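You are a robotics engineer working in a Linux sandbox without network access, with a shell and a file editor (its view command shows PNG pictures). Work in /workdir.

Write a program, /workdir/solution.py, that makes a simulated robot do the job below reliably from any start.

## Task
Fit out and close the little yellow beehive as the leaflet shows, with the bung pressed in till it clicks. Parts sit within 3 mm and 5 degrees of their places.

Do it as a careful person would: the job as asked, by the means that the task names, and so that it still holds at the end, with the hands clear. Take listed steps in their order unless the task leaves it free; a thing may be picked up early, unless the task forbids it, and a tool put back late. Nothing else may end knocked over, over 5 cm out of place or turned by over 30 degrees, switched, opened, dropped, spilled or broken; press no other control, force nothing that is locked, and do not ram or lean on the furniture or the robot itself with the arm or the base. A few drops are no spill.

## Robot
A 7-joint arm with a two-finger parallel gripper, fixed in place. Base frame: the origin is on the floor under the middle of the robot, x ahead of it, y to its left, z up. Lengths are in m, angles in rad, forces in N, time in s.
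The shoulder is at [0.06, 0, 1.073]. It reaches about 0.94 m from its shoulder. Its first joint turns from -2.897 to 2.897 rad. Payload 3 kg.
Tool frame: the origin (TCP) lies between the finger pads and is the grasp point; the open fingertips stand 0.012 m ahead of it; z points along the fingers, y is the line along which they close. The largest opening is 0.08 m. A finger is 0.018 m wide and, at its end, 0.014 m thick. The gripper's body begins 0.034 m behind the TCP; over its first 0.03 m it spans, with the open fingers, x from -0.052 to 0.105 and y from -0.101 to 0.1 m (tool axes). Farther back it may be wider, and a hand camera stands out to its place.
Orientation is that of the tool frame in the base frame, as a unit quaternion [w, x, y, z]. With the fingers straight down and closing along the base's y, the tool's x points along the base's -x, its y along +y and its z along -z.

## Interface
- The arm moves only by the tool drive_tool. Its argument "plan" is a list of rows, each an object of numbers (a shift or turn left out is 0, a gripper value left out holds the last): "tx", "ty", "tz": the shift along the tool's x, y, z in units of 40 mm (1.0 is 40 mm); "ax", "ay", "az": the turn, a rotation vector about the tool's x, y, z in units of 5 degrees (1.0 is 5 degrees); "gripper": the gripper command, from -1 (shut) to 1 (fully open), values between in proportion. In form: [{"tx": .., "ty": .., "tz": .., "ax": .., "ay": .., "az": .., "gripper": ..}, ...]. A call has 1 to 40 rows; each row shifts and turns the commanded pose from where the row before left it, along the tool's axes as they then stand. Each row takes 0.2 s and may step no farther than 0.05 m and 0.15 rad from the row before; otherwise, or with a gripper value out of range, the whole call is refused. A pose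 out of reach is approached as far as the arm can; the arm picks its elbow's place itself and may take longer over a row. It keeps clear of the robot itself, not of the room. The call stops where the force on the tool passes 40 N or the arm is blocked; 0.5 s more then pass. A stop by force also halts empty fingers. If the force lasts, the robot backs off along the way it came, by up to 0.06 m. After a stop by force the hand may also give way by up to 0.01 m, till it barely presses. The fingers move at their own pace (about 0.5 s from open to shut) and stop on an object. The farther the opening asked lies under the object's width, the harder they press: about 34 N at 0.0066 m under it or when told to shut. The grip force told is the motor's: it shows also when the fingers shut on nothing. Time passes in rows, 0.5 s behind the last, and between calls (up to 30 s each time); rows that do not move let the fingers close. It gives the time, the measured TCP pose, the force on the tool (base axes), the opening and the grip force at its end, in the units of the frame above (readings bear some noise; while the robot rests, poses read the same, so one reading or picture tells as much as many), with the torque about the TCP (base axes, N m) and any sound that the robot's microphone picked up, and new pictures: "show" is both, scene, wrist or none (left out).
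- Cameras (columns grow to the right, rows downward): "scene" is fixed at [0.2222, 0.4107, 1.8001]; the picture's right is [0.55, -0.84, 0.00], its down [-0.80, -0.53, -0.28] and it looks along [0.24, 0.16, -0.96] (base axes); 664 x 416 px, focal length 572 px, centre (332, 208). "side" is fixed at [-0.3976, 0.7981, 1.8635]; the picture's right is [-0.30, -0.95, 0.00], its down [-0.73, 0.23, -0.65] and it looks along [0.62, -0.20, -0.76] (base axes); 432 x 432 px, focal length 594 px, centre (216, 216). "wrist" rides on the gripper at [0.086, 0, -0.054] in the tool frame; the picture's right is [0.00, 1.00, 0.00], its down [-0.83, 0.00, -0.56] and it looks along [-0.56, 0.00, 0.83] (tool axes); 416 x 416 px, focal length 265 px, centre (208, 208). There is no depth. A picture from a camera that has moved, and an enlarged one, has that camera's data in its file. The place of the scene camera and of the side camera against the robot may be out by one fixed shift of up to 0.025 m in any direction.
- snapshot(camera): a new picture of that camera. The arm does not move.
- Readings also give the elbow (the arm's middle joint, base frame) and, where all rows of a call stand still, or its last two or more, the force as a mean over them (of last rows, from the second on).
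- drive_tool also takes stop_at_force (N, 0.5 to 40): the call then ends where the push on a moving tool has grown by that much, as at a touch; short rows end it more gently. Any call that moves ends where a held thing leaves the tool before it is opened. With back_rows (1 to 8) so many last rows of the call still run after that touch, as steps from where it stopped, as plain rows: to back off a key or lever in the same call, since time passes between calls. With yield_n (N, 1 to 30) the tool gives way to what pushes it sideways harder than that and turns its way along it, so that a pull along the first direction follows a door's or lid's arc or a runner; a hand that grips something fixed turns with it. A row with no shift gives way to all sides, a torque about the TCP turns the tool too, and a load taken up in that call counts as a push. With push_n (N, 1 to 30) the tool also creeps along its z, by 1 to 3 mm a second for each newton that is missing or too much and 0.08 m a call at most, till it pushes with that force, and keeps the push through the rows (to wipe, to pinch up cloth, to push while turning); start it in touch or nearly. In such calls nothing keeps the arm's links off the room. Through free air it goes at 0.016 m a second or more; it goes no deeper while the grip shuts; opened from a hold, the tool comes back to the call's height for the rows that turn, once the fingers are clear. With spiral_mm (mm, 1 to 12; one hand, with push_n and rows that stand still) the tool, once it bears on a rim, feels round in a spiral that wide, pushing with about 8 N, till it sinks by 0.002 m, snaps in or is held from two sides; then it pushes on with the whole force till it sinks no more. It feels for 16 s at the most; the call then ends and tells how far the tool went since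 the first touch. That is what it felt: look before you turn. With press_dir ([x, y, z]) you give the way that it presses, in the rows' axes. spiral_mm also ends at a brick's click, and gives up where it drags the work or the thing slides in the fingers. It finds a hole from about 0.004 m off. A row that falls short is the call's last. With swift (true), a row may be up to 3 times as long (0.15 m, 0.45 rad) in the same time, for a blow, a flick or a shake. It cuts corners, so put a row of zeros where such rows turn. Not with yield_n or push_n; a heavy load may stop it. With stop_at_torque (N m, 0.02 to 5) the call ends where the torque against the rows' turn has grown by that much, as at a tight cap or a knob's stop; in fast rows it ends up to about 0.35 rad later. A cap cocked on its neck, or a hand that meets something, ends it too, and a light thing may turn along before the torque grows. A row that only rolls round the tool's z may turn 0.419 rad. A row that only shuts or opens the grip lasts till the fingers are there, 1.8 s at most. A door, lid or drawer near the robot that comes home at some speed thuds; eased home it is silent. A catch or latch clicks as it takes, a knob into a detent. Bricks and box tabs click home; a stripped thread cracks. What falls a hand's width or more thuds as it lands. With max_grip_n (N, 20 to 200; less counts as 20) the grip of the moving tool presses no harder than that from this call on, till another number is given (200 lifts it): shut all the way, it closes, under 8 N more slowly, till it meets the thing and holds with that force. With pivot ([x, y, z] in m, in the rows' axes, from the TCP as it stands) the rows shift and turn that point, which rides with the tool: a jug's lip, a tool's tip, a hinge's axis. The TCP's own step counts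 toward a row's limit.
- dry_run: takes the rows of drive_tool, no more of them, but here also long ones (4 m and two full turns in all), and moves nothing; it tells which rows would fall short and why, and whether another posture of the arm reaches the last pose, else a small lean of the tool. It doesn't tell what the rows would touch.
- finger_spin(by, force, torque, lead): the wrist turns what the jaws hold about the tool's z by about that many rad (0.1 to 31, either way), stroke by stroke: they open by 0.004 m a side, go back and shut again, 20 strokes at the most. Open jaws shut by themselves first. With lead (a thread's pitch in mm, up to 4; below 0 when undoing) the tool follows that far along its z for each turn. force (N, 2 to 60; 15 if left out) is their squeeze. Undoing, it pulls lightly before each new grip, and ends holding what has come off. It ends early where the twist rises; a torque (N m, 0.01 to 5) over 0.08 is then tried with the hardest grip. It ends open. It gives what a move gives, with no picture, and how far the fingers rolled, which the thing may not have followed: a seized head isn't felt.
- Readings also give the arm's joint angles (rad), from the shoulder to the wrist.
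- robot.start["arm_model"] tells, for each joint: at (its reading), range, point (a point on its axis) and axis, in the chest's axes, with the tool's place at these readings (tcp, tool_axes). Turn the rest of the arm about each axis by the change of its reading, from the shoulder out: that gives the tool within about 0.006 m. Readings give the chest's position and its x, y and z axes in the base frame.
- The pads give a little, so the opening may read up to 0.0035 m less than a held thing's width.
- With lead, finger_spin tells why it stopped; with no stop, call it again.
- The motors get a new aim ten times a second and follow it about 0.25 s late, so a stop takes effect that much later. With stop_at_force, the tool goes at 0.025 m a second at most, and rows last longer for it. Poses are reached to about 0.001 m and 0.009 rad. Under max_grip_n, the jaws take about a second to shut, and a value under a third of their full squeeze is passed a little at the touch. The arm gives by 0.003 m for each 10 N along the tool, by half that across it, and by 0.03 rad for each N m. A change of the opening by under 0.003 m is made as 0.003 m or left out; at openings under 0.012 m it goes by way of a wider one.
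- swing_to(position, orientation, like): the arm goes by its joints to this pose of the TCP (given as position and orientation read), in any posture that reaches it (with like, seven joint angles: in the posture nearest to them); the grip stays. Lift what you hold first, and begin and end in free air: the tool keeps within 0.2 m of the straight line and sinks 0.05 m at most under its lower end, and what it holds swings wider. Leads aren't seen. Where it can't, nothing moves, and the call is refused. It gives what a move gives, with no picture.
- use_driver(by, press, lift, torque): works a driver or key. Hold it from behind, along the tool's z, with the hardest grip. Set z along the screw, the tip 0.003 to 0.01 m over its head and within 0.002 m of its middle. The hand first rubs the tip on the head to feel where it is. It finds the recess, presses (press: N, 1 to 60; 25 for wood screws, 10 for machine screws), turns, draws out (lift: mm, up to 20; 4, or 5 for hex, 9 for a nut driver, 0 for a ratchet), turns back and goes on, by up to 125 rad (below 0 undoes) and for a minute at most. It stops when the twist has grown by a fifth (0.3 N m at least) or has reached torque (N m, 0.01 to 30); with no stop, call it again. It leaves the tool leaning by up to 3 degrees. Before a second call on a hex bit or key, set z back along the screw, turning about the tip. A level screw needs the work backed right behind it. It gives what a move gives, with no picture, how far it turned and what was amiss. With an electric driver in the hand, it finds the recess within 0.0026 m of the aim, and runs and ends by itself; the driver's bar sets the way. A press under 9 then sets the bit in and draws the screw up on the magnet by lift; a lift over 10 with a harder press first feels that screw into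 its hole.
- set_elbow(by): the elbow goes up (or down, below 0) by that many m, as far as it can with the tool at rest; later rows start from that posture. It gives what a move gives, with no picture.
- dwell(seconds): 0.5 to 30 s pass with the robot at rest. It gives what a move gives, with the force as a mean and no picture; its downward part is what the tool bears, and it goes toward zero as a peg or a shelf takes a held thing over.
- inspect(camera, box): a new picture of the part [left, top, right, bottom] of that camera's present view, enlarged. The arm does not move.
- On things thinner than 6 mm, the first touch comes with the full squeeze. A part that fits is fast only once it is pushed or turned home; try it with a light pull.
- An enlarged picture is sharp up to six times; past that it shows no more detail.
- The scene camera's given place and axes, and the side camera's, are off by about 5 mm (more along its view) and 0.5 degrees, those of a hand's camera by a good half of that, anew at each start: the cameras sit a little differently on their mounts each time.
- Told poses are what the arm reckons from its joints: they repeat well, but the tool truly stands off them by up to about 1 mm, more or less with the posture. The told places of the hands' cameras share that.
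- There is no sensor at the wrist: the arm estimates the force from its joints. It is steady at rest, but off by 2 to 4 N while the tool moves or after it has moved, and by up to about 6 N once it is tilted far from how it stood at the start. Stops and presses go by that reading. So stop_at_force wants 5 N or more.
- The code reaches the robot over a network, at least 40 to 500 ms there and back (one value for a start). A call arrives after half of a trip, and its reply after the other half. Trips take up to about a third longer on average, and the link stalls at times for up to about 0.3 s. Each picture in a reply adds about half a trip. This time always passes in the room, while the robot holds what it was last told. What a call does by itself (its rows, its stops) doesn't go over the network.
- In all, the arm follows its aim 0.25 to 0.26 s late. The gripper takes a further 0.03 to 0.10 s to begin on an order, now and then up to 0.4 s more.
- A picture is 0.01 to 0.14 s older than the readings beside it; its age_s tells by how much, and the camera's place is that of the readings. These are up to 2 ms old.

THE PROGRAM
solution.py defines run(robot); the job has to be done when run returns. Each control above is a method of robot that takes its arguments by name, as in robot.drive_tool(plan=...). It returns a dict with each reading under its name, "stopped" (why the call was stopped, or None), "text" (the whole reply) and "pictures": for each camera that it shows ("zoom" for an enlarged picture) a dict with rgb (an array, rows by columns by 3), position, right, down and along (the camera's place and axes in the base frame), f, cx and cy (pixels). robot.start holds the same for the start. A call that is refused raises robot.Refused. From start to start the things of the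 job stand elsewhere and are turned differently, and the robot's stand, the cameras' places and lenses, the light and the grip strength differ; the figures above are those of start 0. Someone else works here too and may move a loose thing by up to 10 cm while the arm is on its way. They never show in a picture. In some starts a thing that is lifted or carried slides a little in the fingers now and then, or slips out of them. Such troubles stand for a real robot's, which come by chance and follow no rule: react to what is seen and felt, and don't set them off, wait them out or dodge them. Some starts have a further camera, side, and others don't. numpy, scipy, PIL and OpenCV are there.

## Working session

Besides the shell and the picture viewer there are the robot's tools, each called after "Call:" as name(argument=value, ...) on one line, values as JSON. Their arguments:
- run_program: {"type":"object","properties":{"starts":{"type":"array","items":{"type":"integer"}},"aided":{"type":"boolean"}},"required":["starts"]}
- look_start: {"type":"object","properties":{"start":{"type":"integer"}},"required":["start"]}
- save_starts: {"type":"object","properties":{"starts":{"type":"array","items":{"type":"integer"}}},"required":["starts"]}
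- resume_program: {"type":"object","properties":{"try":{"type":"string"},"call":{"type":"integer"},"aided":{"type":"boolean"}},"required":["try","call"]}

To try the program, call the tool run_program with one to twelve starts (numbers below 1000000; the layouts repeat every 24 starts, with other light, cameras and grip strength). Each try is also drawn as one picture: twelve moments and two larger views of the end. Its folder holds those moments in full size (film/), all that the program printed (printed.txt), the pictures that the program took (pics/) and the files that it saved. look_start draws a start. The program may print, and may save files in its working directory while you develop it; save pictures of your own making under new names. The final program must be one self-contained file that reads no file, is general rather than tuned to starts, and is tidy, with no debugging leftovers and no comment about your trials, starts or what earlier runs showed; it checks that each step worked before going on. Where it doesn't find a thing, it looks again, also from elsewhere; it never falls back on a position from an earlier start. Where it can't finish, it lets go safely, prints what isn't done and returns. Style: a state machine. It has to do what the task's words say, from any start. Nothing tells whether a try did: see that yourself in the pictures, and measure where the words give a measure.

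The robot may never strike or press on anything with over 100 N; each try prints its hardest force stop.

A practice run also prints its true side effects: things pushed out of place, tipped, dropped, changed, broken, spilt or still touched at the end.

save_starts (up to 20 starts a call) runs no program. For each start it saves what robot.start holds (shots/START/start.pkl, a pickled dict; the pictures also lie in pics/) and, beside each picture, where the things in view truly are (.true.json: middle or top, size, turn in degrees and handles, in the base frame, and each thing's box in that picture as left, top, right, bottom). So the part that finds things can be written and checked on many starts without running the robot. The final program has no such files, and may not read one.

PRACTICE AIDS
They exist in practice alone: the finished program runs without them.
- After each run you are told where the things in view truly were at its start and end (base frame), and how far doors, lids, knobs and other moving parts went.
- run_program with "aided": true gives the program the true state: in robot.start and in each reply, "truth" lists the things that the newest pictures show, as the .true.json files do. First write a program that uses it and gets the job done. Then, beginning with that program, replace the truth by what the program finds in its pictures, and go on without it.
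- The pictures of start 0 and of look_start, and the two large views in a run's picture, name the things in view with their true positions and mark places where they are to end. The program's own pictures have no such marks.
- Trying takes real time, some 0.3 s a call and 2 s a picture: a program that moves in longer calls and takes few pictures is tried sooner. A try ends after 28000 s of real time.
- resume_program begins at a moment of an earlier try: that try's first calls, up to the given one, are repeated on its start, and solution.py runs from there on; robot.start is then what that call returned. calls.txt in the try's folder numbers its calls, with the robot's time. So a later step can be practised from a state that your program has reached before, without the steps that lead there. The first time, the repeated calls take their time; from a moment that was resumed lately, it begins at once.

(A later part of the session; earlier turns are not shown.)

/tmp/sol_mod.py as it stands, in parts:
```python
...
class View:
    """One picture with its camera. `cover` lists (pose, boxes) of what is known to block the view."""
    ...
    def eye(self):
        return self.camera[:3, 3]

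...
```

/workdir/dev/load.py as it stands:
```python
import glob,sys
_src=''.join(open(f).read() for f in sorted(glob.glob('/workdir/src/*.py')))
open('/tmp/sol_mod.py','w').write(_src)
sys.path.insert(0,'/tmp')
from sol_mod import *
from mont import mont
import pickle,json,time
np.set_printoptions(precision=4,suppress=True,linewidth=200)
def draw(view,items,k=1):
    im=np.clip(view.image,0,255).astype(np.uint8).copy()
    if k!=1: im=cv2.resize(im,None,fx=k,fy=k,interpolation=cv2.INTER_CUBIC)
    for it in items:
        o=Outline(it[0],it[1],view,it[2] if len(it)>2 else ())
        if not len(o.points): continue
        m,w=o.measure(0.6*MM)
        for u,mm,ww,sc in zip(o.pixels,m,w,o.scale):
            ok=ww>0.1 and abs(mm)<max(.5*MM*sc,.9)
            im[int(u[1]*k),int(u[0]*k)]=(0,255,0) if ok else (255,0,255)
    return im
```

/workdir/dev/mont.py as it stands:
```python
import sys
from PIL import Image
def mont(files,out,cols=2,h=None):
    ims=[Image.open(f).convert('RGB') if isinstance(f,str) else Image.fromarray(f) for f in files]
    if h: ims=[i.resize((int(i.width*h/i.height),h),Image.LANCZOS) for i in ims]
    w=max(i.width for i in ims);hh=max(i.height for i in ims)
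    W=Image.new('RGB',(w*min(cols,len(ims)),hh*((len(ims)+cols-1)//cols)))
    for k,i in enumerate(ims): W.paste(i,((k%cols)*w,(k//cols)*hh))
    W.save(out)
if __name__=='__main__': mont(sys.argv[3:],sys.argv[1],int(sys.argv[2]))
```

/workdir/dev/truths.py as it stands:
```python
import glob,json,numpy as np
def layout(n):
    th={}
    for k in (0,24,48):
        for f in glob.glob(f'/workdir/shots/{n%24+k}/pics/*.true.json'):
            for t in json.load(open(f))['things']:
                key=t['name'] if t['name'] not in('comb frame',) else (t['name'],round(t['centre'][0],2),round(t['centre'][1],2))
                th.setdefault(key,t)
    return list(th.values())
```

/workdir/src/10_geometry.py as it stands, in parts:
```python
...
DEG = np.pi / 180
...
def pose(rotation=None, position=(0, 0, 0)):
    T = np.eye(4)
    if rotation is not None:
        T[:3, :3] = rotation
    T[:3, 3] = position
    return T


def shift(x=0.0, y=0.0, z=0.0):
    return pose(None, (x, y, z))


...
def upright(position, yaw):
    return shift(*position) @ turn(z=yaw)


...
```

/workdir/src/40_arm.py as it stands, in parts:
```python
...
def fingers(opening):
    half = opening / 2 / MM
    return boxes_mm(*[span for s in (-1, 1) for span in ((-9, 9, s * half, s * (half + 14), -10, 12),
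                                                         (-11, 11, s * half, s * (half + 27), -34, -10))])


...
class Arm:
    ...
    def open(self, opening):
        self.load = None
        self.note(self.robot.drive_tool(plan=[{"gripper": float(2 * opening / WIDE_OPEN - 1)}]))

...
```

Call:
run_program(starts=[25,2,27,5,30,7,32,9,34,11], aided=true)

```text
start 25: the program ran to its end; ended at 50 s after 18 calls; force stops 0; side effects: none; picture: runs/009_start25/film.png
truly, at the start (base frame, m): comb frame middle [0.344, 0.506, 0.797], turned 136.0 degrees; comb frame middle [0.31, 0.539, 0.797], turned 136.0 degrees; comb frame middle [0.276, 0.571, 0.797], turned 136.0 degrees; comb frame middle [0.242, 0.604, 0.797], turned 136.0 degrees; queen excluder middle [0.463, 0.627, 0.789], turned 132.0 degrees; bee feeder middle [0.389, 0.668, 0.784], turned 127.0 degrees; entrance block middle [0.106, 0.577, 0.751], turned 10.0 degrees; crown board middle [0.64, 0.195, 0.75], turned 135.0 degrees; hive roof middle [0.792, 0.261, 0.768], turned 131.0 degrees; feed hole bung middle [0.271, 0.721, 0.749], turned 46.0 degrees; beehive leaflet middle [0.33, 0.259, 0.873], turned 135.0 degrees; frame holder middle [0.293, 0.555, 0.79], turned 136.0 degrees; mating hive body middle [0.511, 0.441, 0.79], turned 135.0 degrees
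truly, at the end (base frame, m): comb frame middle [0.344, 0.506, 0.797], turned 136.0 degrees; comb frame middle [0.31, 0.539, 0.797], turned 136.0 degrees; comb frame middle [0.276, 0.571, 0.797], turned 136.0 degrees; comb frame middle [0.242, 0.604, 0.797], turned 136.0 degrees; queen excluder middle [0.463, 0.627, 0.789], turned 132.0 degrees; bee feeder middle [0.389, 0.668, 0.784], turned 127.0 degrees; entrance block middle [0.106, 0.577, 0.751], turned 10.0 degrees; crown board middle [0.64, 0.195, 0.75], turned 135.0 degrees; hive roof middle [0.792, 0.261, 0.768], turned 131.0 degrees; feed hole bung middle [0.271, 0.721, 0.749], turned 46.0 degrees; grooved post middle [0.844, -0.023, 0.81], turned -135.0 degrees; mating hive body middle [0.511, 0.441, 0.79], turned 135.0 degrees; beehive leaflet middle [0.33, 0.259, 0.873], turned 135.0 degrees; grooved post middle [0.885, -0.064, 0.81], turned -135.0 degrees
hive 0.7315645217895508 0.7500000000000001 [(array([0.5119, 0.4136, 0.744 ]), 0.91), (array([0.5115, 0.4139, 0.7438]), 0.71)]
go True [ 0.2686 -0.1178  0.5651] spare [0.1732 2.0771] q7 -0.0 [0.944, 0.098, -0.209, 1.939, 0.026, 1.114, -0.016] elbow 1.38 1.38 1.38 z 1.075
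hive 0.6960188746452332 0.7439664171310024 [(array([0.4996, 0.4273, 0.7377]), 1.0), (array([0.4996, 0.4274, 0.7376]), 0.61)]
go True [-0.2326 -0.0732 -0.0089] spare [0.146  0.2615] q7 1.82 [1.131, 0.244, -0.346, 1.82, 0.091, 1.098, 1.758] elbow 1.361 1.361 1.362 z 1.05
go True [-0.3     0.3512 -0.3025] spare [0.2515 2.0399] q7 0.04 [1.028, -0.042, -0.25, 2.243, -0.028, 0.768, 0.059] elbow 1.3921 1.3921 1.392 z 1.043
go True [0.3379 0.9846 0.3307] spare [0.148  2.2226] q7 -1.43 [1.044, 0.225, -0.227, 1.836, -0.138, 1.107, -1.426] elbow 1.3631 1.3631 1.363 z 1.052
go True [-0.1862 -0.3604 -0.6156] spare [0.378 0.597] q7 -3.05 [1.089, -0.201, -0.396, 2.648, -0.527, 0.084, -2.691] elbow 1.3982 1.3982 1.399 z 1.027
go True [-0.3153  0.3818 -0.659 ] spare [0.2723 0.5062] q7 -3.14 [1.372, -0.166, -0.593, 2.32, -0.171, 0.579, -3.019] elbow 1.396 1.396 1.397 z 1.085
go True [-0.2236  0.3189  0.8054] spare [0.2181 0.5062] q7 -3.14 [1.56, 0.037, -0.361, 2.121, 0.024, 0.604, -3.154] elbow 1.3859 1.3859 1.386 z 1.085
go True [-0.1806  0.4498 -0.6385] spare [0.2093 0.5062] q7 -3.14 [1.119, 0.084, -0.799, 2.086, 0.099, 0.616, -3.213] elbow 1.3831 1.3831 1.384 z 1.084

start 2: the program ran to its end; ended at 50 s after 18 calls; force stops 0; side effects: none; picture: runs/009_start2/film.png
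truly, at the start (base frame, m): comb frame middle [0.656, 0.488, 0.797], turned -47.0 degrees; comb frame middle [0.688, 0.453, 0.797], turned -47.0 degrees; comb frame middle [0.72, 0.419, 0.797], turned -47.0 degrees; comb frame middle [0.752, 0.385, 0.797], turned -47.0 degrees; queen excluder middle [0.545, 0.382, 0.789], turned -50.0 degrees; bee feeder middle [0.596, 0.326, 0.784], turned -46.0 degrees; entrance block middle [0.596, 0.224, 0.751], turned 74.0 degrees; crown board middle [0.338, 0.772, 0.75], turned -49.0 degrees; hive roof middle [0.207, 0.678, 0.768], turned -47.0 degrees; feed hole bung middle [0.649, 0.289, 0.749], turned 29.0 degrees
truly, at the end (base frame, m): comb frame middle [0.656, 0.488, 0.797], turned -47.0 degrees; comb frame middle [0.688, 0.453, 0.797], turned -47.0 degrees; comb frame middle [0.72, 0.419, 0.797], turned -47.0 degrees; comb frame middle [0.752, 0.385, 0.797], turned -47.0 degrees; queen excluder middle [0.545, 0.382, 0.789], turned -50.0 degrees; bee feeder middle [0.596, 0.326, 0.784], turned -46.0 degrees; entrance block middle [0.596, 0.224, 0.751], turned 74.0 degrees; crown board middle [0.338, 0.772, 0.75], turned -49.0 degrees; hive roof middle [0.207, 0.678, 0.768], turned -47.0 degrees; feed hole bung middle [0.649, 0.289, 0.749], turned 29.0 degrees; mating hive body middle [0.479, 0.549, 0.79], turned -45.0 degrees; grooved post middle [0.146, 1.013, 0.81], turned 45.0 degrees
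hive 0.7585605382919312 0.7500000000000001 [(array([0.4916, 0.5646, 0.747 ]), 0.75), (array([0.4913, 0.565 , 0.7466]), 0.89)]
go True [-0.1306  0.4629 -0.5021] spare [0.0818 2.0781] q7 -0.0 [0.665, 0.415, 0.311, 1.503, -0.127, 1.243, 0.077] elbow 1.3309 1.3309 1.332 z 1.077
hive 0.6914435029029846 0.7466016585952914 [(array([0.4934, 0.5603, 0.7407]), 0.75), (array([0.4933, 0.5603, 0.7405]), 0.97)]
go True [-0.4774  0.1413 -0.7092] spare [0.0558 0.3017] q7 1.78 [0.897, 0.545, 0.07, 1.34, -0.038, 1.26, 1.796] elbow 1.301 1.301 1.301 z 1.053
go True [-0.0812  0.332  -0.8764] spare [0.1597 2.0853] q7 -0.01 [0.63, 0.237, 0.3, 1.887, -0.089, 0.852, 0.051] elbow 1.362 1.362 1.362 z 1.045
go True [-0.0109  0.179  -0.8081] spare [0.0578 2.1545] q7 -1.49 [0.651, 0.576, 0.445, 1.342, -0.424, 1.314, -1.333] elbow 1.2971 1.2971 1.303 z 1.054
go True [ 0.2844 -0.3478 -0.9548] spare [0.2841 0.4932] q7 -3.15 [0.161, 0.082, 0.728, 2.356, -0.234, 0.115, -2.965] elbow 1.3829 1.3829 1.383 z 1.029
go True [ 0.6193 -0.4003  0.1345] spare [0.1826 0.5079] q7 -3.14 [0.19, 0.187, 0.754, 1.972, -0.209, 0.656, -3.0] elbow 1.372 1.372 1.375 z 1.087
go True [ 0.3156 -0.1758 -0.6271] spare [0.1638 0.5078] q7 -3.14 [0.042, 0.216, 0.508, 1.899, -0.164, 0.672, -3.035] elbow 1.3659 1.3659 1.368 z 1.088
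go True [ 0.2401 -0.4773  0.4658] spare [0.0969 0.5076] q7 -3.14 [0.679, 0.529, 0.745, 1.564, -0.49, 0.826, -2.862] elbow 1.315 1.315 1.329 z 1.086

start 27: the program ran to its end; ended at 52 s after 18 calls; force stops 0; side effects: none; picture: runs/009_start27/film.png
truly, at the start (base frame, m): comb frame middle [0.556, 0.442, 0.797], turned -49.0 degrees; comb frame middle [0.587, 0.407, 0.797], turned -49.0 degrees; comb frame middle [0.618, 0.371, 0.797], turned -49.0 degrees; comb frame middle [0.649, 0.336, 0.797], turned -49.0 degrees; queen excluder middle [0.427, 0.332, 0.789], turned -54.0 degrees; bee feeder middle [0.545, 0.228, 0.784], turned -51.0 degrees; entrance block middle [0.556, 0.157, 0.751], turned 52.0 degrees; crown board middle [0.282, 0.803, 0.75], turned -34.0 degrees; hive roof middle [0.144, 0.637, 0.768], turned -42.0 degrees; feed hole bung middle [0.791, 0.368, 0.749], turned 115.0 degrees
truly, at the end (base frame, m): comb frame middle [0.556, 0.442, 0.797], turned -49.0 degrees; comb frame middle [0.587, 0.407, 0.797], turned -49.0 degrees; comb frame middle [0.618, 0.371, 0.797], turned -49.0 degrees; comb frame middle [0.649, 0.336, 0.797], turned -49.0 degrees; queen excluder middle [0.427, 0.332, 0.789], turned -54.0 degrees; bee feeder middle [0.545, 0.228, 0.784], turned -51.0 degrees; entrance block middle [0.556, 0.157, 0.751], turned 52.0 degrees; crown board middle [0.282, 0.803, 0.75], turned -34.0 degrees; hive roof middle [0.144, 0.637, 0.768], turned -42.0 degrees; feed hole bung middle [0.791, 0.368, 0.749], turned 115.0 degrees; mating hive body middle [0.373, 0.514, 0.79], turned -45.0 degrees; grooved post middle [0.04, 0.978, 0.81], turned 45.0 degrees
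hive 0.7602081894874573 0.7500000000000001 [(array([0.3767, 0.5117, 0.7484]), 0.77), (array([0.3765, 0.5116, 0.7488]), 0.91)]
go True [0.3346 0.3235 0.8456] spare [0.1818 2.0765] q7 0.0 [0.492, 0.065, 0.538, 1.979, -0.037, 1.11, 0.024] elbow 1.384 1.384 1.384 z 1.079
hive 0.6601647734642029 0.728798850646212 [(array([0.39  , 0.5267, 0.7264]), 0.48), (array([0.382 , 0.532 , 0.7275]), 0.53)]
go True [ 0.5248 -0.8864  0.6621] spare [0.1402 0.2837] q7 1.79 [0.696, 0.288, 0.408, 1.798, -0.127, 1.084, 1.874] elbow 1.3549 1.3549 1.356 z 1.04
go True [ 0.2766  0.5831 -0.0006] spare [0.2456 2.0668] q7 0.01 [0.52, 0.002, 0.508, 2.222, -0.009, 0.747, 0.021] elbow 1.3888 1.3888 1.389 z 1.032
go True [-0.5859  0.6259 -0.0744] spare [0.1434 2.2029] q7 -1.44 [0.555, 0.302, 0.592, 1.803, -0.375, 1.134, -1.297] elbow 1.354 1.354 1.358 z 1.041
go True [-0.7546 -0.4863 -0.1441] spare [0.3704 0.5294] q7 -3.12 [0.881, -0.14, 0.164, 2.649, 0.089, 0.024, -3.194] elbow 1.397 1.397 1.397 z 1.016
go True [-0.7801 -0.7533 -0.1172] spare [0.2679 0.5053] q7 -3.14 [0.862, -0.099, 0.164, 2.309, 0.037, 0.546, -3.17] elbow 1.3959 1.3959 1.395 z 1.074
go True [-1.0254  0.1944  0.3291] spare [0.2702 0.5053] q7 -3.14 [0.623, -0.101, -0.051, 2.314, -0.014, 0.548, -3.135] elbow 1.396 1.396 1.396 z 1.073
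go True [-1.0209 -0.7241  0.8924] spare [0.1513 0.5055] q7 -3.14 [1.051, 0.274, 0.393, 1.848, -0.168, 0.661, -3.035] elbow 1.357 1.357 1.358 z 1.075

start 5: the program ran to its end; ended at 53 s after 18 calls; force stops 0; side effects: none; picture: runs/009_start5/film.png
truly, at the start (base frame, m): comb frame middle [0.808, -0.084, 0.797], turned -90.0 degrees; comb frame middle [0.808, -0.131, 0.797], turned -90.0 degrees; comb frame middle [0.809, -0.178, 0.797], turned -90.0 degrees; comb frame middle [0.809, -0.225, 0.797], turned -90.0 degrees; queen excluder middle [0.643, -0.061, 0.789], turned -90.0 degrees; bee feeder middle [0.61, -0.147, 0.784], turned -115.0 degrees; entrance block middle [0.894, -0.304, 0.751], turned -88.0 degrees; crown board middle [0.808, 0.359, 0.75], turned -94.0 degrees; hive roof middle [0.628, 0.361, 0.768], turned -90.0 degrees; feed hole bung middle [0.617, -0.242, 0.749], turned -44.0 degrees
truly, at the end (base frame, m): comb frame middle [0.808, -0.084, 0.797], turned -90.0 degrees; comb frame middle [0.808, -0.131, 0.797], turned -90.0 degrees; comb frame middle [0.809, -0.178, 0.797], turned -90.0 degrees; comb frame middle [0.809, -0.225, 0.797], turned -90.0 degrees; queen excluder middle [0.643, -0.061, 0.789], turned -90.0 degrees; bee feeder middle [0.61, -0.147, 0.784], turned -115.0 degrees; entrance block middle [0.894, -0.304, 0.751], turned -88.0 degrees; crown board middle [0.808, 0.359, 0.75], turned -94.0 degrees; hive roof middle [0.628, 0.361, 0.768], turned -90.0 degrees; feed hole bung middle [0.617, -0.242, 0.749], turned -44.0 degrees; mating hive body middle [0.727, 0.1, 0.79], turned -90.0 degrees; grooved post middle [0.82, 0.663, 0.81], turned 0.0 degrees; beehive leaflet middle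 [0.988, 0.142, 0.873], turned -90.0 degrees
hive 0.7480009198188782 0.7500000000000001 [(array([0.7424, 0.0828, 0.743 ]), 0.73), (array([0.7427, 0.0826, 0.7427]), 0.91)]
go True [-0.5878  0.7088 -0.2734] spare [0.1048 2.0768] q7 0.0 [0.447, 0.349, -0.379, 1.616, 0.136, 1.206, -0.08] elbow 1.3441 1.3441 1.346 z 1.074
hive 0.712321937084198 0.7427252844365834 [(array([0.7415, 0.0987, 0.7427]), 0.74), (array([0.7415, 0.0991, 0.7424]), 0.95)]
go True [0.1311 1.0119 0.3695] spare [0.0727 0.2724] q7 1.8 [0.606, 0.538, -0.553, 1.438, 0.286, 1.248, 1.644] elbow 1.308 1.308 1.317 z 1.055
go True [-1.4707  0.2045 -0.1878] spare [0.1783 2.0485] q7 0.03 [0.517, 0.187, -0.386, 1.955, 0.089, 0.841, -0.035] elbow 1.369 1.369 1.37 z 1.047
go True [-0.2877 -0.2078  0.0773] spare [0.0755 2.1894] q7 -1.46 [0.387, 0.469, -0.229, 1.471, -0.08, 1.218, -1.478] elbow 1.3182 1.3182 1.319 z 1.056
go True [0.3087 0.2138 0.3   ] spare [0.3029 0.5709] q7 -3.08 [0.278, 0.009, -0.143, 2.423, -0.12, 0.103, -3.005] elbow 1.388 1.388 1.388 z 1.031
go True [ 0.4891 -0.3539 -0.6028] spare [0.2003 0.5056] q7 -3.14 [0.271, 0.08, -0.127, 2.047, 0.017, 0.634, -3.152] elbow 1.3809 1.3809 1.382 z 1.089
go True [ 0.479  -0.4958 -0.1718] spare [0.1855 0.5056] q7 -3.14 [0.033, 0.131, -0.3, 1.99, 0.059, 0.644, -3.18] elbow 1.3761 1.3761 1.376 z 1.089
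go True [1.6523 0.3465 1.3772] spare [0.1084 0.5057] q7 -3.14 [0.494, 0.375, 0.028, 1.635, -0.019, 0.75, -3.124] elbow 1.337 1.337 1.338 z 1.089

start 30: the program ran to its end; ended at 50 s after 18 calls; force stops 0; side effects: none; picture: runs/009_start30/film.png
truly, at the start (base frame, m): comb frame middle [0.511, 0.484, 0.797], turned -46.0 degrees; comb frame middle [0.544, 0.451, 0.797], turned -46.0 degrees; comb frame middle [0.577, 0.417, 0.797], turned -46.0 degrees; comb frame middle [0.61, 0.384, 0.797], turned -46.0 degrees; queen excluder middle [0.415, 0.35, 0.789], turned -69.0 degrees; bee feeder middle [0.531, 0.292, 0.784], turned -151.0 degrees; entrance block middle [0.705, 0.505, 0.751], turned 143.0 degrees; crown board middle [0.183, 0.81, 0.75], turned -42.0 degrees; hive roof middle [0.099, 0.662, 0.768], turned -48.0 degrees; feed hole bung middle [0.438, 0.248, 0.749], turned 71.0 degrees; mating hive body middle [0.337, 0.549, 0.79], turned -45.0 degrees; excluder holder middle [0.415, 0.348, 0.751], turned -69.0 degrees; frame holder middle [0.56, 0.434, 0.79], turned -46.0 degrees
truly, at the end (base frame, m): comb frame middle [0.511, 0.484, 0.797], turned -46.0 degrees; comb frame middle [0.544, 0.451, 0.797], turned -46.0 degrees; comb frame middle [0.577, 0.417, 0.797], turned -46.0 degrees; comb frame middle [0.61, 0.384, 0.797], turned -46.0 degrees; queen excluder middle [0.415, 0.35, 0.789], turned -69.0 degrees; bee feeder middle [0.531, 0.292, 0.784], turned -151.0 degrees; entrance block middle [0.705, 0.505, 0.751], turned 143.0 degrees; crown board middle [0.183, 0.81, 0.75], turned -42.0 degrees; hive roof middle [0.099, 0.662, 0.768], turned -48.0 degrees; feed hole bung middle [0.438, 0.248,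 0.749], turned 71.0 degrees; mating hive body middle [0.337, 0.549, 0.79], turned -45.0 degrees
hive 0.39400309324264526 0.7500000000000001 [(array([0.3428, 0.5642, 0.7584]), 0.57), (array([0.3426, 0.5646, 0.7578]), 0.59)]
go True [-0.0346  0.0784  0.0168] spare [0.1512 2.0778] q7 -0.0 [1.141, 0.136, -0.037, 1.848, 0.005, 1.157, -0.003] elbow 1.375 1.375 1.375 z 1.089
hive 0.7707528471946716 0.7378133033328782 [(array([0.3459, 0.5601, 0.7389]), 0.74), (array([0.3458, 0.5603, 0.7388]), 0.96)]
go True [-0.1226  0.0837  0.5508] spare [0.1311 0.2995] q7 1.78 [1.307, 0.279, -0.188, 1.754, 0.058, 1.115, 1.737] elbow 1.3541 1.3541 1.355 z 1.051
go True [-0.1788  0.2417 -0.2087] spare [0.2351 2.0882] q7 -0.01 [1.166, 0.005, -0.068, 2.185, -0.003, 0.777, -0.003] elbow 1.389 1.389 1.388 z 1.044
go True [-0.2318 -0.338  -0.0651] spare [0.1333 2.1818] q7 -1.47 [1.18, 0.269, -0.017, 1.763, -0.19, 1.129, -1.433] elbow 1.356 1.356 1.356 z 1.053
go True [0.6899 0.004  0.2489] spare [0.3618 0.484 ] q7 -3.16 [1.321, -0.148, -0.251, 2.616, -0.164, 0.063, -3.028] elbow 1.397 1.397 1.398 z 1.028
go True [ 0.4406  0.0198 -0.1857] spare [0.2572 0.5075] q7 -3.14 [1.372, -0.094, -0.271, 2.267, -0.04, 0.579, -3.112] elbow 1.395 1.395 1.395 z 1.086
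go True [ 0.3093 -0.7259  0.2957] spare [0.2797 0.5076] q7 -3.14 [1.161, -0.182, -0.51, 2.342, -0.161, 0.581, -3.026] elbow 1.397 1.397 1.398 z 1.085
go True [ 0.5869 -0.2486  0.4485] spare [0.1248 0.5072] q7 -3.14 [1.555, 0.323, -0.098, 1.721, 0.044, 0.719, -3.161] elbow 1.3471 1.3471 1.347 z 1.086

start 7: the program ran to its end; ended at 49 s after 18 calls; force stops 0; side effects: none; picture: runs/009_start7/film.png
truly, at the start (base frame, m): comb frame middle [0.654, 0.325, 0.797], turned -43.0 degrees; comb frame middle [0.688, 0.293, 0.797], turned -43.0 degrees; comb frame middle [0.722, 0.261, 0.797], turned -43.0 degrees; comb frame middle [0.757, 0.23, 0.797], turned -43.0 degrees; queen excluder middle [0.542, 0.239, 0.789], turned -43.0 degrees; bee feeder middle [0.61, 0.196, 0.784], turned -41.0 degrees; entrance block middle [0.552, 0.111, 0.751], turned 61.0 degrees; crown board middle [0.35, 0.654, 0.75], turned -45.0 degrees; hive roof middle [0.212, 0.559, 0.768], turned -49.0 degrees; feed hole bung middle [0.657, 0.065, 0.749], turned -128.0 degrees; mating hive body middle [0.479, 0.408, 0.79], turned -45.0 degrees
truly, at the end (base frame, m): comb frame middle [0.654, 0.325, 0.797], turned -43.0 degrees; comb frame middle [0.688, 0.293, 0.797], turned -43.0 degrees; comb frame middle [0.722, 0.261, 0.797], turned -43.0 degrees; comb frame middle [0.757, 0.23, 0.797], turned -43.0 degrees; queen excluder middle [0.542, 0.239, 0.789], turned -43.0 degrees; bee feeder middle [0.61, 0.196, 0.784], turned -41.0 degrees; entrance block middle [0.552, 0.111, 0.751], turned 61.0 degrees; crown board middle [0.35, 0.654, 0.75], turned -45.0 degrees; hive roof middle [0.212, 0.559, 0.768], turned -49.0 degrees; feed hole bung middle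 [0.657, 0.065, 0.749], turned -128.0 degrees; mating hive body middle [0.479, 0.408, 0.79], turned -45.0 degrees; grooved post middle [0.146, 0.872, 0.81], turned 45.0 degrees
hive 0.7246735692024231 0.7500000000000001 [(array([0.495 , 0.4186, 0.7382]), 0.77), (array([0.495 , 0.4188, 0.7385]), 0.92)]
go True [-0.072   0.2268  0.0521] spare [0.1839 2.0783] q7 -0.0 [1.168, 0.075, -0.412, 1.986, 0.038, 1.086, -0.023] elbow 1.3818 1.3818 1.382 z 1.07
hive 0.6912235617637634 0.7385230575127417 [(array([0.484 , 0.4248, 0.737 ]), 0.73), (array([0.4837, 0.4248, 0.737 ]), 0.91)]
go True [-0.4468 -0.4199  0.7579] spare [0.1589 0.27  ] q7 1.81 [1.297, 0.215, -0.503, 1.878, 0.115, 1.08, 1.731] elbow 1.3661 1.3661 1.368 z 1.05
go True [0.4211 0.3502 0.3293] spare [0.2631 2.0526] q7 0.02 [1.21, -0.084, -0.417, 2.292, -0.054, 0.75, 0.061] elbow 1.394 1.394 1.394 z 1.042
go True [ 0.1169  0.1428 -0.2276] spare [0.1599 2.2185] q7 -1.43 [1.265, 0.199, -0.442, 1.89, -0.096, 1.08, -1.454] elbow 1.3681 1.3681 1.368 z 1.051
go True [-0.8946 -0.3967 -0.3571] spare [0.3908 0.5731] q7 -3.07 [1.299, -0.257, -0.628, 2.662, -0.784, 0.112, -2.512] elbow 1.3961 1.3961 1.399 z 1.026
go True [-0.0365 -0.2676  0.319 ] spare [0.2848 0.5085] q7 -3.14 [1.613, -0.251, -0.812, 2.356, -0.323, 0.593, -2.908] elbow 1.3932 1.3932 1.398 z 1.084
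go True [-0.4513 -0.0477  0.2008] spare [0.2269 0.5082] q7 -3.14 [1.517, 0.026, -1.168, 2.155, 0.042, 0.593, -3.171] elbow 1.3881 1.3881 1.388 z 1.082
go True [-0.323   0.4343  0.6413] spare [0.2237 0.5082] q7 -3.14 [1.874, 0.019, -0.637, 2.142, 0.01, 0.604, -3.142] elbow 1.3879 1.3879 1.388 z 1.085

start 32: the program ran to its end; ended at 51 s after 18 calls; force stops 0; side effects: none; picture: runs/009_start32/film.png
truly, at the start (base frame, m): comb frame middle [0.664, 0.488, 0.797], turned -45.0 degrees; comb frame middle [0.698, 0.455, 0.797], turned -45.0 degrees; comb frame middle [0.731, 0.422, 0.797], turned -45.0 degrees; comb frame middle [0.764, 0.389, 0.797], turned -45.0 degrees; queen excluder middle [0.556, 0.395, 0.789], turned -53.0 degrees; bee feeder middle [0.822, 0.345, 0.784], turned -18.0 degrees; entrance block middle [0.629, 0.342, 0.751], turned 35.0 degrees; crown board middle [0.35, 0.795, 0.75], turned -45.0 degrees; hive roof middle [0.214, 0.711, 0.768], turned -49.0 degrees; feed hole bung middle [0.567, 0.271, 0.749], turned -107.0 degrees
truly, at the end (base frame, m): comb frame middle [0.664, 0.488, 0.797], turned -45.0 degrees; comb frame middle [0.698, 0.455, 0.797], turned -45.0 degrees; comb frame middle [0.731, 0.422, 0.797], turned -45.0 degrees; comb frame middle [0.764, 0.389, 0.797], turned -45.0 degrees; queen excluder middle [0.556, 0.395, 0.789], turned -53.0 degrees; bee feeder middle [0.822, 0.345, 0.784], turned -18.0 degrees; entrance block middle [0.629, 0.342, 0.751], turned 35.0 degrees; crown board middle [0.35, 0.795, 0.75], turned -45.0 degrees; hive roof middle [0.214, 0.711, 0.768], turned -49.0 degrees; feed hole bung middle [0.567, 0.271, 0.749], turned -107.0 degrees; mating hive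 body middle [0.479, 0.549, 0.79], turned -45.0 degrees; grooved post middle [0.146, 1.013, 0.81], turned 45.0 degrees
hive 0.7534294724464417 0.7500000000000001 [(array([0.4823, 0.5706, 0.7564]), 0.72), (array([0.4822, 0.5705, 0.7564]), 0.91)]
go True [ 0.2547 -0.3325 -0.1212] spare [0.0791 2.0772] q7 -0.0 [0.881, 0.393, 0.063, 1.489, -0.028, 1.262, 0.017] elbow 1.3331 1.3331 1.333 z 1.088
hive 0.7939069271087646 0.7363539106797797 [(array([0.4873, 0.5588, 0.741 ]), 0.75), (array([0.4872, 0.5589, 0.7409]), 0.97)]
go True [-0.4444 -0.3301 -0.3942] spare [0.0595 0.3115] q7 1.77 [1.096, 0.534, -0.19, 1.365, 0.098, 1.255, 1.71] elbow 1.304 1.304 1.305 z 1.054
go True [-0.1685 -0.1475 -0.1625] spare [0.1639 2.0968] q7 -0.02 [0.883, 0.216, 0.035, 1.901, -0.005, 0.852, -0.014] elbow 1.3639 1.3639 1.364 z 1.046
go True [ 0.4224  0.7384 -0.0932] spare [0.0628 2.1466] q7 -1.5 [0.857, 0.513, 0.157, 1.395, -0.264, 1.257, -1.421] elbow 1.3079 1.3079 1.308 z 1.055
go True [-0.0903  0.4983  0.0081] spare [0.2884 0.4625] q7 -3.19 [0.536, 0.052, 0.374, 2.375, -0.037, 0.108, -3.136] elbow 1.385 1.385 1.385 z 1.03
go True [-0.0728  0.6498 -0.4422] spare [0.1868 0.5063] q7 -3.14 [0.552, 0.127, 0.377, 2.002, -0.086, 0.635, -3.082] elbow 1.3769 1.3769 1.377 z 1.088
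go True [-0.2079  0.966  -0.7703] spare [0.1705 0.5063] q7 -3.14 [0.328, 0.175, 0.202, 1.929, -0.052, 0.661, -3.11] elbow 1.3699 1.3699 1.37 z 1.088
go True [-0.3449  0.5452  0.1588] spare [0.0982 0.5063] q7 -3.14 [0.899, 0.443, 0.461, 1.59, -0.278, 0.777, -2.981] elbow 1.3271 1.3271 1.331 z 1.088

start 9: the program ran to its end; ended at 49 s after 18 calls; force stops 0; side effects: none; picture: runs/009_start9/film.png
truly, at the start (base frame, m): comb frame middle [0.735, 0.276, 0.797], turned -45.0 degrees; comb frame middle [0.768, 0.243, 0.797], turned -45.0 degrees; comb frame middle [0.802, 0.209, 0.797], turned -45.0 degrees; comb frame middle [0.835, 0.176, 0.797], turned -45.0 degrees; queen excluder middle [0.636, 0.173, 0.789], turned -42.0 degrees; bee feeder middle [0.446, 0.247, 0.784], turned 40.0 degrees; entrance block middle [0.738, 0.138, 0.751], turned 142.0 degrees; crown board middle [0.421, 0.583, 0.75], turned -45.0 degrees; hive roof middle [0.304, 0.448, 0.768], turned -47.0 degrees; feed hole bung middle [0.74, -0.028, 0.749], turned 87.0 degrees; grooved post middle [0.217, 0.801, 0.81], turned 45.0 degrees; gauze panel middle [0.069, 0.737, 0.794], turned 45.0 degrees; gauze panel middle [0.04, 0.766, 0.794], turned 45.0 degrees; grooved post middle [0.176, 0.842, 0.81], turned 45.0 degrees
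truly, at the end (base frame, m): comb frame middle [0.735, 0.276, 0.797], turned -45.0 degrees; comb frame middle [0.768, 0.243, 0.797], turned -45.0 degrees; comb frame middle [0.802, 0.209, 0.797], turned -45.0 degrees; comb frame middle [0.835, 0.176, 0.797], turned -45.0 degrees; queen excluder middle [0.636, 0.173, 0.789], turned -42.0 degrees; bee feeder middle [0.446, 0.247, 0.784], turned 40.0 degrees; entrance block middle [0.738, 0.138, 0.751], turned 142.0 degrees; crown board middle [0.421, 0.583, 0.75], turned -45.0 degrees; hive roof middle [0.304, 0.448, 0.768], turned -47.0 degrees; feed hole bung middle [0.74, -0.028, 0.749], turned 87.0 degrees; mating hive body middle [0.549, 0.337, 0.79], turned -45.0 degrees; grooved post middle [0.217, 0.801, 0.81], turned 45.0 degrees
hive 0.7234802842140198 0.7500000000000001 [(array([0.5474, 0.3612, 0.7407]), 0.75), (array([0.5457, 0.3608, 0.7427]), 0.93)]
go True [-0.3949 -0.2761 -0.4873] spare [0.1822 2.0772] q7 -0.0 [0.89, 0.072, -0.258, 1.974, 0.024, 1.103, -0.016] elbow 1.383 1.383 1.383 z 1.074
hive 0.7492843270301819 0.742657543134163 [(array([0.5644, 0.3467, 0.7389]), 0.75), (array([0.5641, 0.3466, 0.7389]), 0.98)]
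go True [-0.3362 -0.0758 -0.0463] spare [0.1483 0.3257] q7 1.75 [1.019, 0.236, -0.407, 1.834, 0.105, 1.093, 1.682] elbow 1.3629 1.3629 1.364 z 1.051
go True [-0.4564 -0.3674 -0.349 ] spare [0.2524 2.124 ] q7 -0.05 [0.92, -0.047, -0.321, 2.244, -0.014, 0.77, -0.031] elbow 1.3921 1.3921 1.393 z 1.044
go True [ 0.6344  0.135  -0.5254] spare [0.152  2.1593] q7 -1.49 [0.944, 0.215, -0.3, 1.854, -0.124, 1.087, -1.499] elbow 1.365 1.365 1.365 z 1.053
go True [0.8582 0.3631 0.5248] spare [0.3784 0.3945] q7 -3.25 [1.066, -0.216, -0.55, 2.656, -0.426, 0.072, -2.875] elbow 1.3971 1.3971 1.399 z 1.028
go True [ 0.4635 -0.3736 -0.2764] spare [0.2723 0.5063] q7 -3.14 [1.22, -0.169, -0.607, 2.318, -0.178, 0.586, -3.016] elbow 1.3961 1.3961 1.397 z 1.086
go True [ 0.487  -0.0168 -0.4288] spare [0.1729 0.5062] q7 -3.14 [1.005, 0.244, -0.843, 1.932, 0.297, 0.677, -3.335] elbow 1.3661 1.3661 1.371 z 1.087
go True [0.636  0.0489 0.2383] spare [0.2584 0.5062] q7 -3.14 [1.497, -0.099, -0.419, 2.271, -0.079, 0.576, -3.082] elbow 1.395 1.395 1.395 z 1.085

start 34: the program ran to its end; ended at 49 s after 18 calls; force stops 0; side effects: none; picture: runs/009_start34/film.png
truly, at the start (base frame, m): comb frame middle [0.346, 0.5, 0.797], turned 135.0 degrees; comb frame middle [0.313, 0.533, 0.797], turned 135.0 degrees; comb frame middle [0.28, 0.567, 0.797], turned 135.0 degrees; comb frame middle [0.247, 0.6, 0.797], turned 135.0 degrees; queen excluder middle [0.453, 0.602, 0.789], turned 134.0 degrees; bee feeder middle [0.593, 0.595, 0.784], turned -138.0 degrees; entrance block middle [0.367, 0.635, 0.751], turned -153.0 degrees; crown board middle [0.674, 0.072, 0.75], turned -93.0 degrees; hive roof middle [0.787, 0.296, 0.768], turned 130.0 degrees; feed hole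 bung middle [0.403, 0.736, 0.749], turned -108.0 degrees; beehive leaflet middle [0.298, 0.297, 0.873], turned 136.0 degrees; mating hive body middle [0.511, 0.441, 0.79], turned 135.0 degrees
truly, at the end (base frame, m): comb frame middle [0.346, 0.5, 0.797], turned 135.0 degrees; comb frame middle [0.313, 0.533, 0.797], turned 135.0 degrees; comb frame middle [0.28, 0.567, 0.797], turned 135.0 degrees; comb frame middle [0.247, 0.6, 0.797], turned 135.0 degrees; queen excluder middle [0.453, 0.602, 0.789], turned 134.0 degrees; bee feeder middle [0.593, 0.595, 0.784], turned -138.0 degrees; entrance block middle [0.367, 0.635, 0.751], turned -153.0 degrees; crown board middle [0.674, 0.072, 0.75], turned -93.0 degrees; hive roof middle [0.787, 0.296, 0.768], turned 130.0 degrees; feed hole bung middle [0.403, 0.736, 0.749], turned -108.0 degrees; grooved post middle [0.844, -0.023, 0.81], turned -135.0 degrees; mating hive body middle [0.511, 0.441, 0.79], turned 135.0 degrees; beehive leaflet middle [0.298, 0.297, 0.873], turned 136.0 degrees; grooved post middle [0.885, -0.064, 0.81], turned -135.0 degrees
hive 0.7988568544387817 0.7500000000000001 [(array([0.4968, 0.4342, 0.749 ]), 0.92), (array([0.4956, 0.4329, 0.749 ]), 0.69)]
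go True [ 0.7603  0.644  -0.0457] spare [0.1683 2.0774] q7 -0.0 [0.456, 0.101, 0.339, 1.927, -0.037, 1.117, 0.028] elbow 1.38 1.38 1.379 z 1.08
hive 0.6378512978553772 0.7290437915826412 [(array([0.4963, 0.4261, 0.7375]), 0.97), (array([0.4981, 0.4263, 0.7351]), 0.41)]
go True [-0.3367 -0.6707 -0.4281] spare [0.1497 0.3001] q7 1.78 [0.593, 0.222, 0.237, 1.84, -0.061, 1.091, 1.813] elbow 1.3639 1.3639 1.364 z 1.05
go True [ 0.4203  0.0915 -0.6856] spare [0.2537 2.09  ] q7 -0.01 [0.49, -0.052, 0.279, 2.257, 0.021, 0.757, -0.021] elbow 1.393 1.393 1.393 z 1.042
go True [ 0.1044  0.6399 -0.4999] spare [0.1523 2.1868] q7 -1.46 [0.513, 0.218, 0.351, 1.85, -0.279, 1.114, -1.365] elbow 1.3652 1.3652 1.365 z 1.051
go True [-0.3637  0.0379 -1.1964] spare [0.381 0.477] q7 -3.17 [0.824, -0.202, -0.065, 2.686, -0.073, 0.049, -3.093] elbow 1.3989 1.3989 1.399 z 1.026
go True [-0.3353  0.1698 -0.3803] spare [0.2754 0.5071] q7 -3.14 [0.866, -0.147, -0.091, 2.332, -0.026, 0.572, -3.124] elbow 1.398 1.398 1.398 z 1.084
go True [-0.1728 -0.2433 -0.5275] spare [0.2212 0.507 ] q7 -3.14 [1.066, 0.021, 0.141, 2.131, -0.005, 0.609, -3.138] elbow 1.3871 1.3871 1.387 z 1.085
go True [-0.241   0.9502 -0.815 ] spare [0.2119 0.507 ] q7 -3.14 [0.593, 0.054, -0.264, 2.1, 0.024, 0.607, -3.163] elbow 1.3841 1.3841 1.384 z 1.083

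start 11: the program ran to its end; ended at 49 s after 18 calls; force stops 0; side effects: none; picture: runs/009_start11/film.png
truly, at the start (base frame, m): comb frame middle [0.645, 0.497, 0.797], turned -50.0 degrees; comb frame middle [0.675, 0.461, 0.797], turned -50.0 degrees; comb frame middle [0.704, 0.425, 0.797], turned -50.0 degrees; comb frame middle [0.734, 0.388, 0.797], turned -50.0 degrees; queen excluder middle [0.52, 0.356, 0.789], turned -28.0 degrees; bee feeder middle [0.588, 0.289, 0.784], turned 152.0 degrees; entrance block middle [0.692, 0.265, 0.751], turned 70.0 degrees; crown board middle [0.332, 0.801, 0.75], turned -46.0 degrees; hive roof middle [0.218, 0.693, 0.768], turned -45.0 degrees; feed hole bung middle [0.791, 0.342, 0.749], turned 57.0 degrees; excluder holder middle [0.522, 0.355, 0.751], turned -28.0 degrees; frame holder middle [0.69, 0.443, 0.79], turned -50.0 degrees
truly, at the end (base frame, m): comb frame middle [0.645, 0.497, 0.797], turned -50.0 degrees; comb frame middle [0.675, 0.461, 0.797], turned -50.0 degrees; comb frame middle [0.704, 0.425, 0.797], turned -50.0 degrees; comb frame middle [0.734, 0.388, 0.797], turned -50.0 degrees; queen excluder middle [0.52, 0.356, 0.789], turned -28.0 degrees; bee feeder middle [0.588, 0.289, 0.784], turned 152.0 degrees; entrance block middle [0.692, 0.265, 0.751], turned 70.0 degrees; crown board middle [0.332, 0.801, 0.75], turned -46.0 degrees; hive roof middle [0.218, 0.693, 0.768], turned -45.0 degrees; feed hole bung middle [0.791, 0.342, 0.749], turned 57.0 degrees; mating hive body middle [0.479, 0.549, 0.79], turned -45.0 degrees; grooved post middle [0.147, 1.013, 0.81], turned 45.0 degrees
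hive 0.7715768814086914 0.7500000000000001 [(array([0.4959, 0.5593, 0.7462]), 0.73), (array([0.4959, 0.5592, 0.746 ]), 0.92)]
go True [0.4045 0.7751 0.7086] spare [0.0827 2.0769] q7 0.0 [0.684, 0.41, 0.278, 1.506, -0.119, 1.244, 0.072] elbow 1.3309 1.3309 1.333 z 1.077
hive 0.7891939878463745 0.7460389070029737 [(array([0.491 , 0.5678, 0.7441]), 0.74), (array([0.4908, 0.5678, 0.744 ]), 0.96)]
go True [-0.1929 -0.3969  0.6147] spare [0.0494 0.2836] q7 1.79 [0.923, 0.564, 0.045, 1.302, -0.026, 1.279, 1.803] elbow 1.296 1.296 1.296 z 1.057
go True [0.3021 0.293  0.7592] spare [0.1548 2.0613] q7 0.02 [0.665, 0.246, 0.278, 1.864, -0.087, 0.869, 0.075] elbow 1.36 1.36 1.361 z 1.049
go True [0.3281 0.1441 1.3393] spare [0.0525 2.1689] q7 -1.48 [0.679, 0.59, 0.424, 1.311, -0.419, 1.333, -1.328] elbow 1.2941 1.2941 1.299 z 1.058
go True [-0.6214  0.0156  0.2026] spare [0.2793 0.541 ] q7 -3.11 [0.26, 0.082, 0.637, 2.337, -0.264, 0.14, -2.918] elbow 1.3818 1.3818 1.383 z 1.033
go True [-0.7562 -0.3598  0.5211] spare [0.1767 0.506 ] q7 -3.14 [0.271, 0.185, 0.679, 1.955, -0.187, 0.667, -3.018] elbow 1.3719 1.3719 1.374 z 1.091
go True [-0.6547  0.0584  0.4355] spare [0.1606 0.506 ] q7 -3.14 [0.061, 0.222, 0.499, 1.888, -0.162, 0.681, -3.035] elbow 1.3651 1.3651 1.367 z 1.091
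go True [-0.4858 -0.1366  1.3046] spare [0.0891 0.506 ] q7 -3.14 [0.7, 0.546, 0.737, 1.525, -0.487, 0.846, -2.869] elbow 1.311 1.311 1.326 z 1.091
```

```bash
cd /workdir/dev; cat > data.py <<'E'
from load import *
from truths import layout
RUNS={int(d.split('start')[1]):d for d in glob.glob('/workdir/runs/00[89]_start*')}
def rec(d): return pickle.load(open(d+'/rec.pkl','rb'))
def views(n,mount=np.eye(4)):
    L=rec(RUNS[n]); out=[]; scenes=[L[0][2]['pictures']['scene']]
    for name,kw,r in L:
        if 'position' in r:
            w,x,y,z=r['orientation']; tool=pose(Rotation.from_quat([x,y,z,w]).as_matrix(),r['position'])
        if name in('snapshot','inspect'):
            p=list(r['pictures'].values())[0]
            if kw['camera']=='scene': scenes.append(p)
            else: out.append(View(p,mount,[(tool,fingers(0.08))]))
    return out,[View(p) for p in scenes]
def truth(n):
    th={}
    for t in layout(n)+[t for _,_,r in rec(RUNS[n]) for t in (r.get('truth') or [])]:
        th.setdefault(t['name'],t)
    out={k:upright((*t['centre'][:2],0.74),t['yaw']*DEG) for k,t in th.items()}
    out['mating hive body']=out['mating hive body']@shift(y=0.018)
    fr=[t for t in layout(n) if t['name']=='comb frame']
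    out.setdefault('frame holder',upright((*np.mean([t['centre'][:2] for t in fr],0),0.74),fr[0]['yaw']*DEG))
    out.setdefault('excluder holder',out['queen excluder'])
    return out
E
python - <<'E'
import sys; sys.path.insert(0,'.')
from data import *
ims=[]
for n in (4,27,5,34):
    v,s=views(n); ims+=[x.image.astype(np.uint8) for x in (v[1],v[4],v[5],v[6],v[7])]
mont(ims,'/tmp/a.png',5,380)
E
```

```text
Traceback (most recent call last):
  File "<stdin>", line 5, in <module>
  File "/workdir/dev/data.py", line 6, in views
    L=rec(RUNS[n]); out=[]; scenes=[L[0][2]['pictures']['scene']]
  File "/workdir/dev/data.py", line 4, in rec
    def rec(d): return pickle.load(open(d+'/rec.pkl','rb'))
                                   ~~~~^^^^^^^^^^^^^^^^^^^
FileNotFoundError: [Errno 2] No such file or directory: '/workdir/runs/008_start4/rec.pkl'
```

View /tmp/a.png

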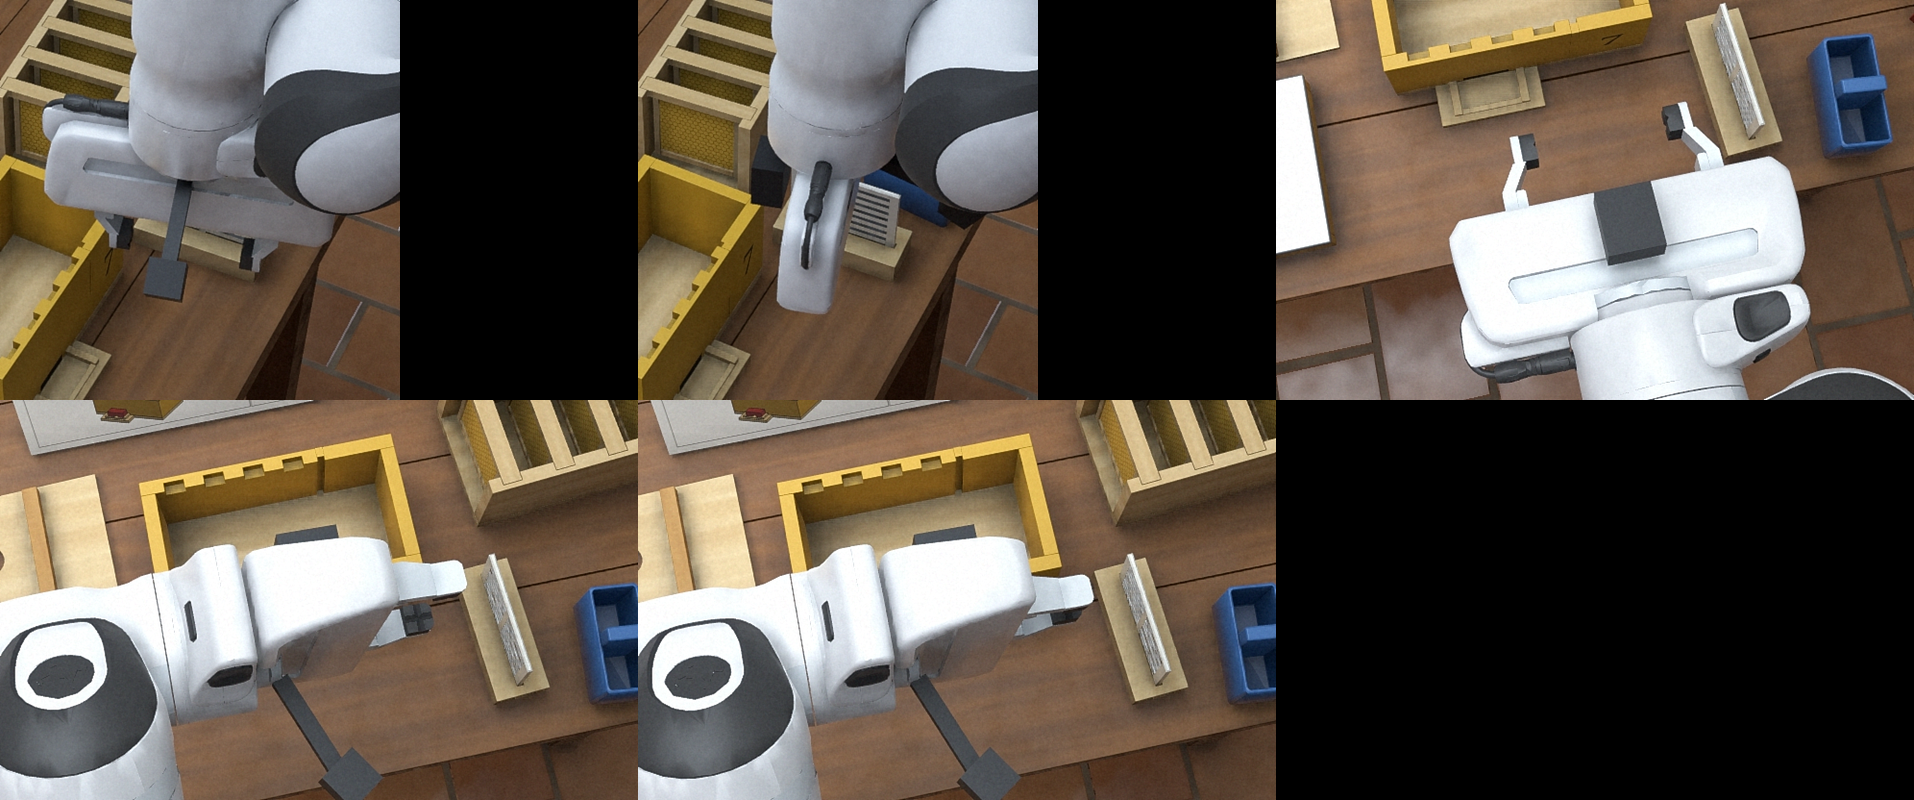

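```bash
cd /workdir; ls -la runs/008_start4 runs/009_start5 runs/008_start4/pics | head -70; ls -la runs/005_start0/log.pkl; find / -name rec.pkl 2>/dev/null | head
```

```text
runs/008_start4:
total 1812
drwxr-xr-x  4 agent agent    4096 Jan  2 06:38 .
drwxr-xr-x 19 agent agent    4096 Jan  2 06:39 ..
-rw-r--r--  1 agent agent     346 Jan  1  1970 calls.txt
drwxr-xr-x  2 agent agent    4096 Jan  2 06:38 film
-rw-r--r--  1 agent agent 1791399 Jan  1  1970 film.png
drwxr-xr-x  2 agent agent    4096 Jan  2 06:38 pics
-rw-r--r--  1 agent agent    1441 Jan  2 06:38 printed.txt
-rw-r--r--  1 agent agent   33241 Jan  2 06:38 solution.py

runs/008_start4/pics:
total 3812
drwxr-xr-x 2 agent agent   4096 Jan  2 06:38 .
drwxr-xr-x 4 agent agent   4096 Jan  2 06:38 ..
-rw-r--r-- 1 agent agent    197 Jan  1  1970 000_scene.json
-rw-r--r-- 1 agent agent 477306 Jan  1  1970 000_scene.png
-rw-r--r-- 1 agent agent    195 Jan  1  1970 000_side.json
-rw-r--r-- 1 agent agent 339304 Jan  1  1970 000_side.png
-rw-r--r-- 1 agent agent    195 Jan  1  1970 000_wrist.json
-rw-r--r-- 1 agent agent 299551 Jan  1  1970 000_wrist.png
-rw-r--r-- 1 agent agent    199 Jan  1  1970 005_wrist.json
-rw-r--r-- 1 agent agent 284415 Jan  1  1970 005_wrist.png
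-rw-r--r-- 1 agent agent    200 Jan  1  1970 008_zoom.json
-rw-r--r-- 1 agent agent 258722 Jan  1  1970 008_zoom.png
-rw-r--r-- 1 agent agent    198 Jan  1  1970 011_zoom.json
-rw-r--r-- 1 agent agent 268322 Jan  1  1970 011_zoom.png
-rw-r--r-- 1 agent agent    198 Jan  1  1970 014_zoom.json
-rw-r--r-- 1 agent agent 264048 Jan  1  1970 014_zoom.png
-rw-r--r-- 1 agent agent    201 Jan  1  1970 017_zoom.json
-rw-r--r-- 1 agent agent 262639 Jan  1  1970 017_zoom.png
-rw-r--r-- 1 agent agent    199 Jan  1  1970 019_wrist.json
-rw-r--r-- 1 agent agent 295794 Jan  1  1970 019_wrist.png
-rw-r--r-- 1 agent agent    199 Jan  1  1970 022_wrist.json
-rw-r--r-- 1 agent agent 304253 Jan  1  1970 022_wrist.png
-rw-r--r-- 1 agent agent    202 Jan  1  1970 025_wrist.json
-rw-r--r-- 1 agent agent 285289 Jan  1  1970 025_wrist.png
-rw-r--r-- 1 agent agent    196 Jan  1  1970 026_scene.json
-rw-r--r-- 1 agent agent 478161 Jan  1  1970 026_scene.png

runs/009_start5:
total 1892
drwxr-xr-x  4 agent agent    4096 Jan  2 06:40 .
drwxr-xr-x 19 agent agent    4096 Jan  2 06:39 ..
-rw-r--r--  1 agent agent     346 Jan  1  1970 calls.txt
drwxr-xr-x  2 agent agent    4096 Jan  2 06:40 film
-rw-r--r--  1 agent agent 1873883 Jan  1  1970 film.png
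drwxr-xr-x  2 agent agent    4096 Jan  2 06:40 pics
-rw-r--r--  1 agent agent    1428 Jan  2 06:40 printed.txt
-rw-r--r--  1 agent agent   33241 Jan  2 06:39 solution.py
-rw-r--r-- 1 agent agent 20869835 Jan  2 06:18 runs/005_start0/log.pkl
```

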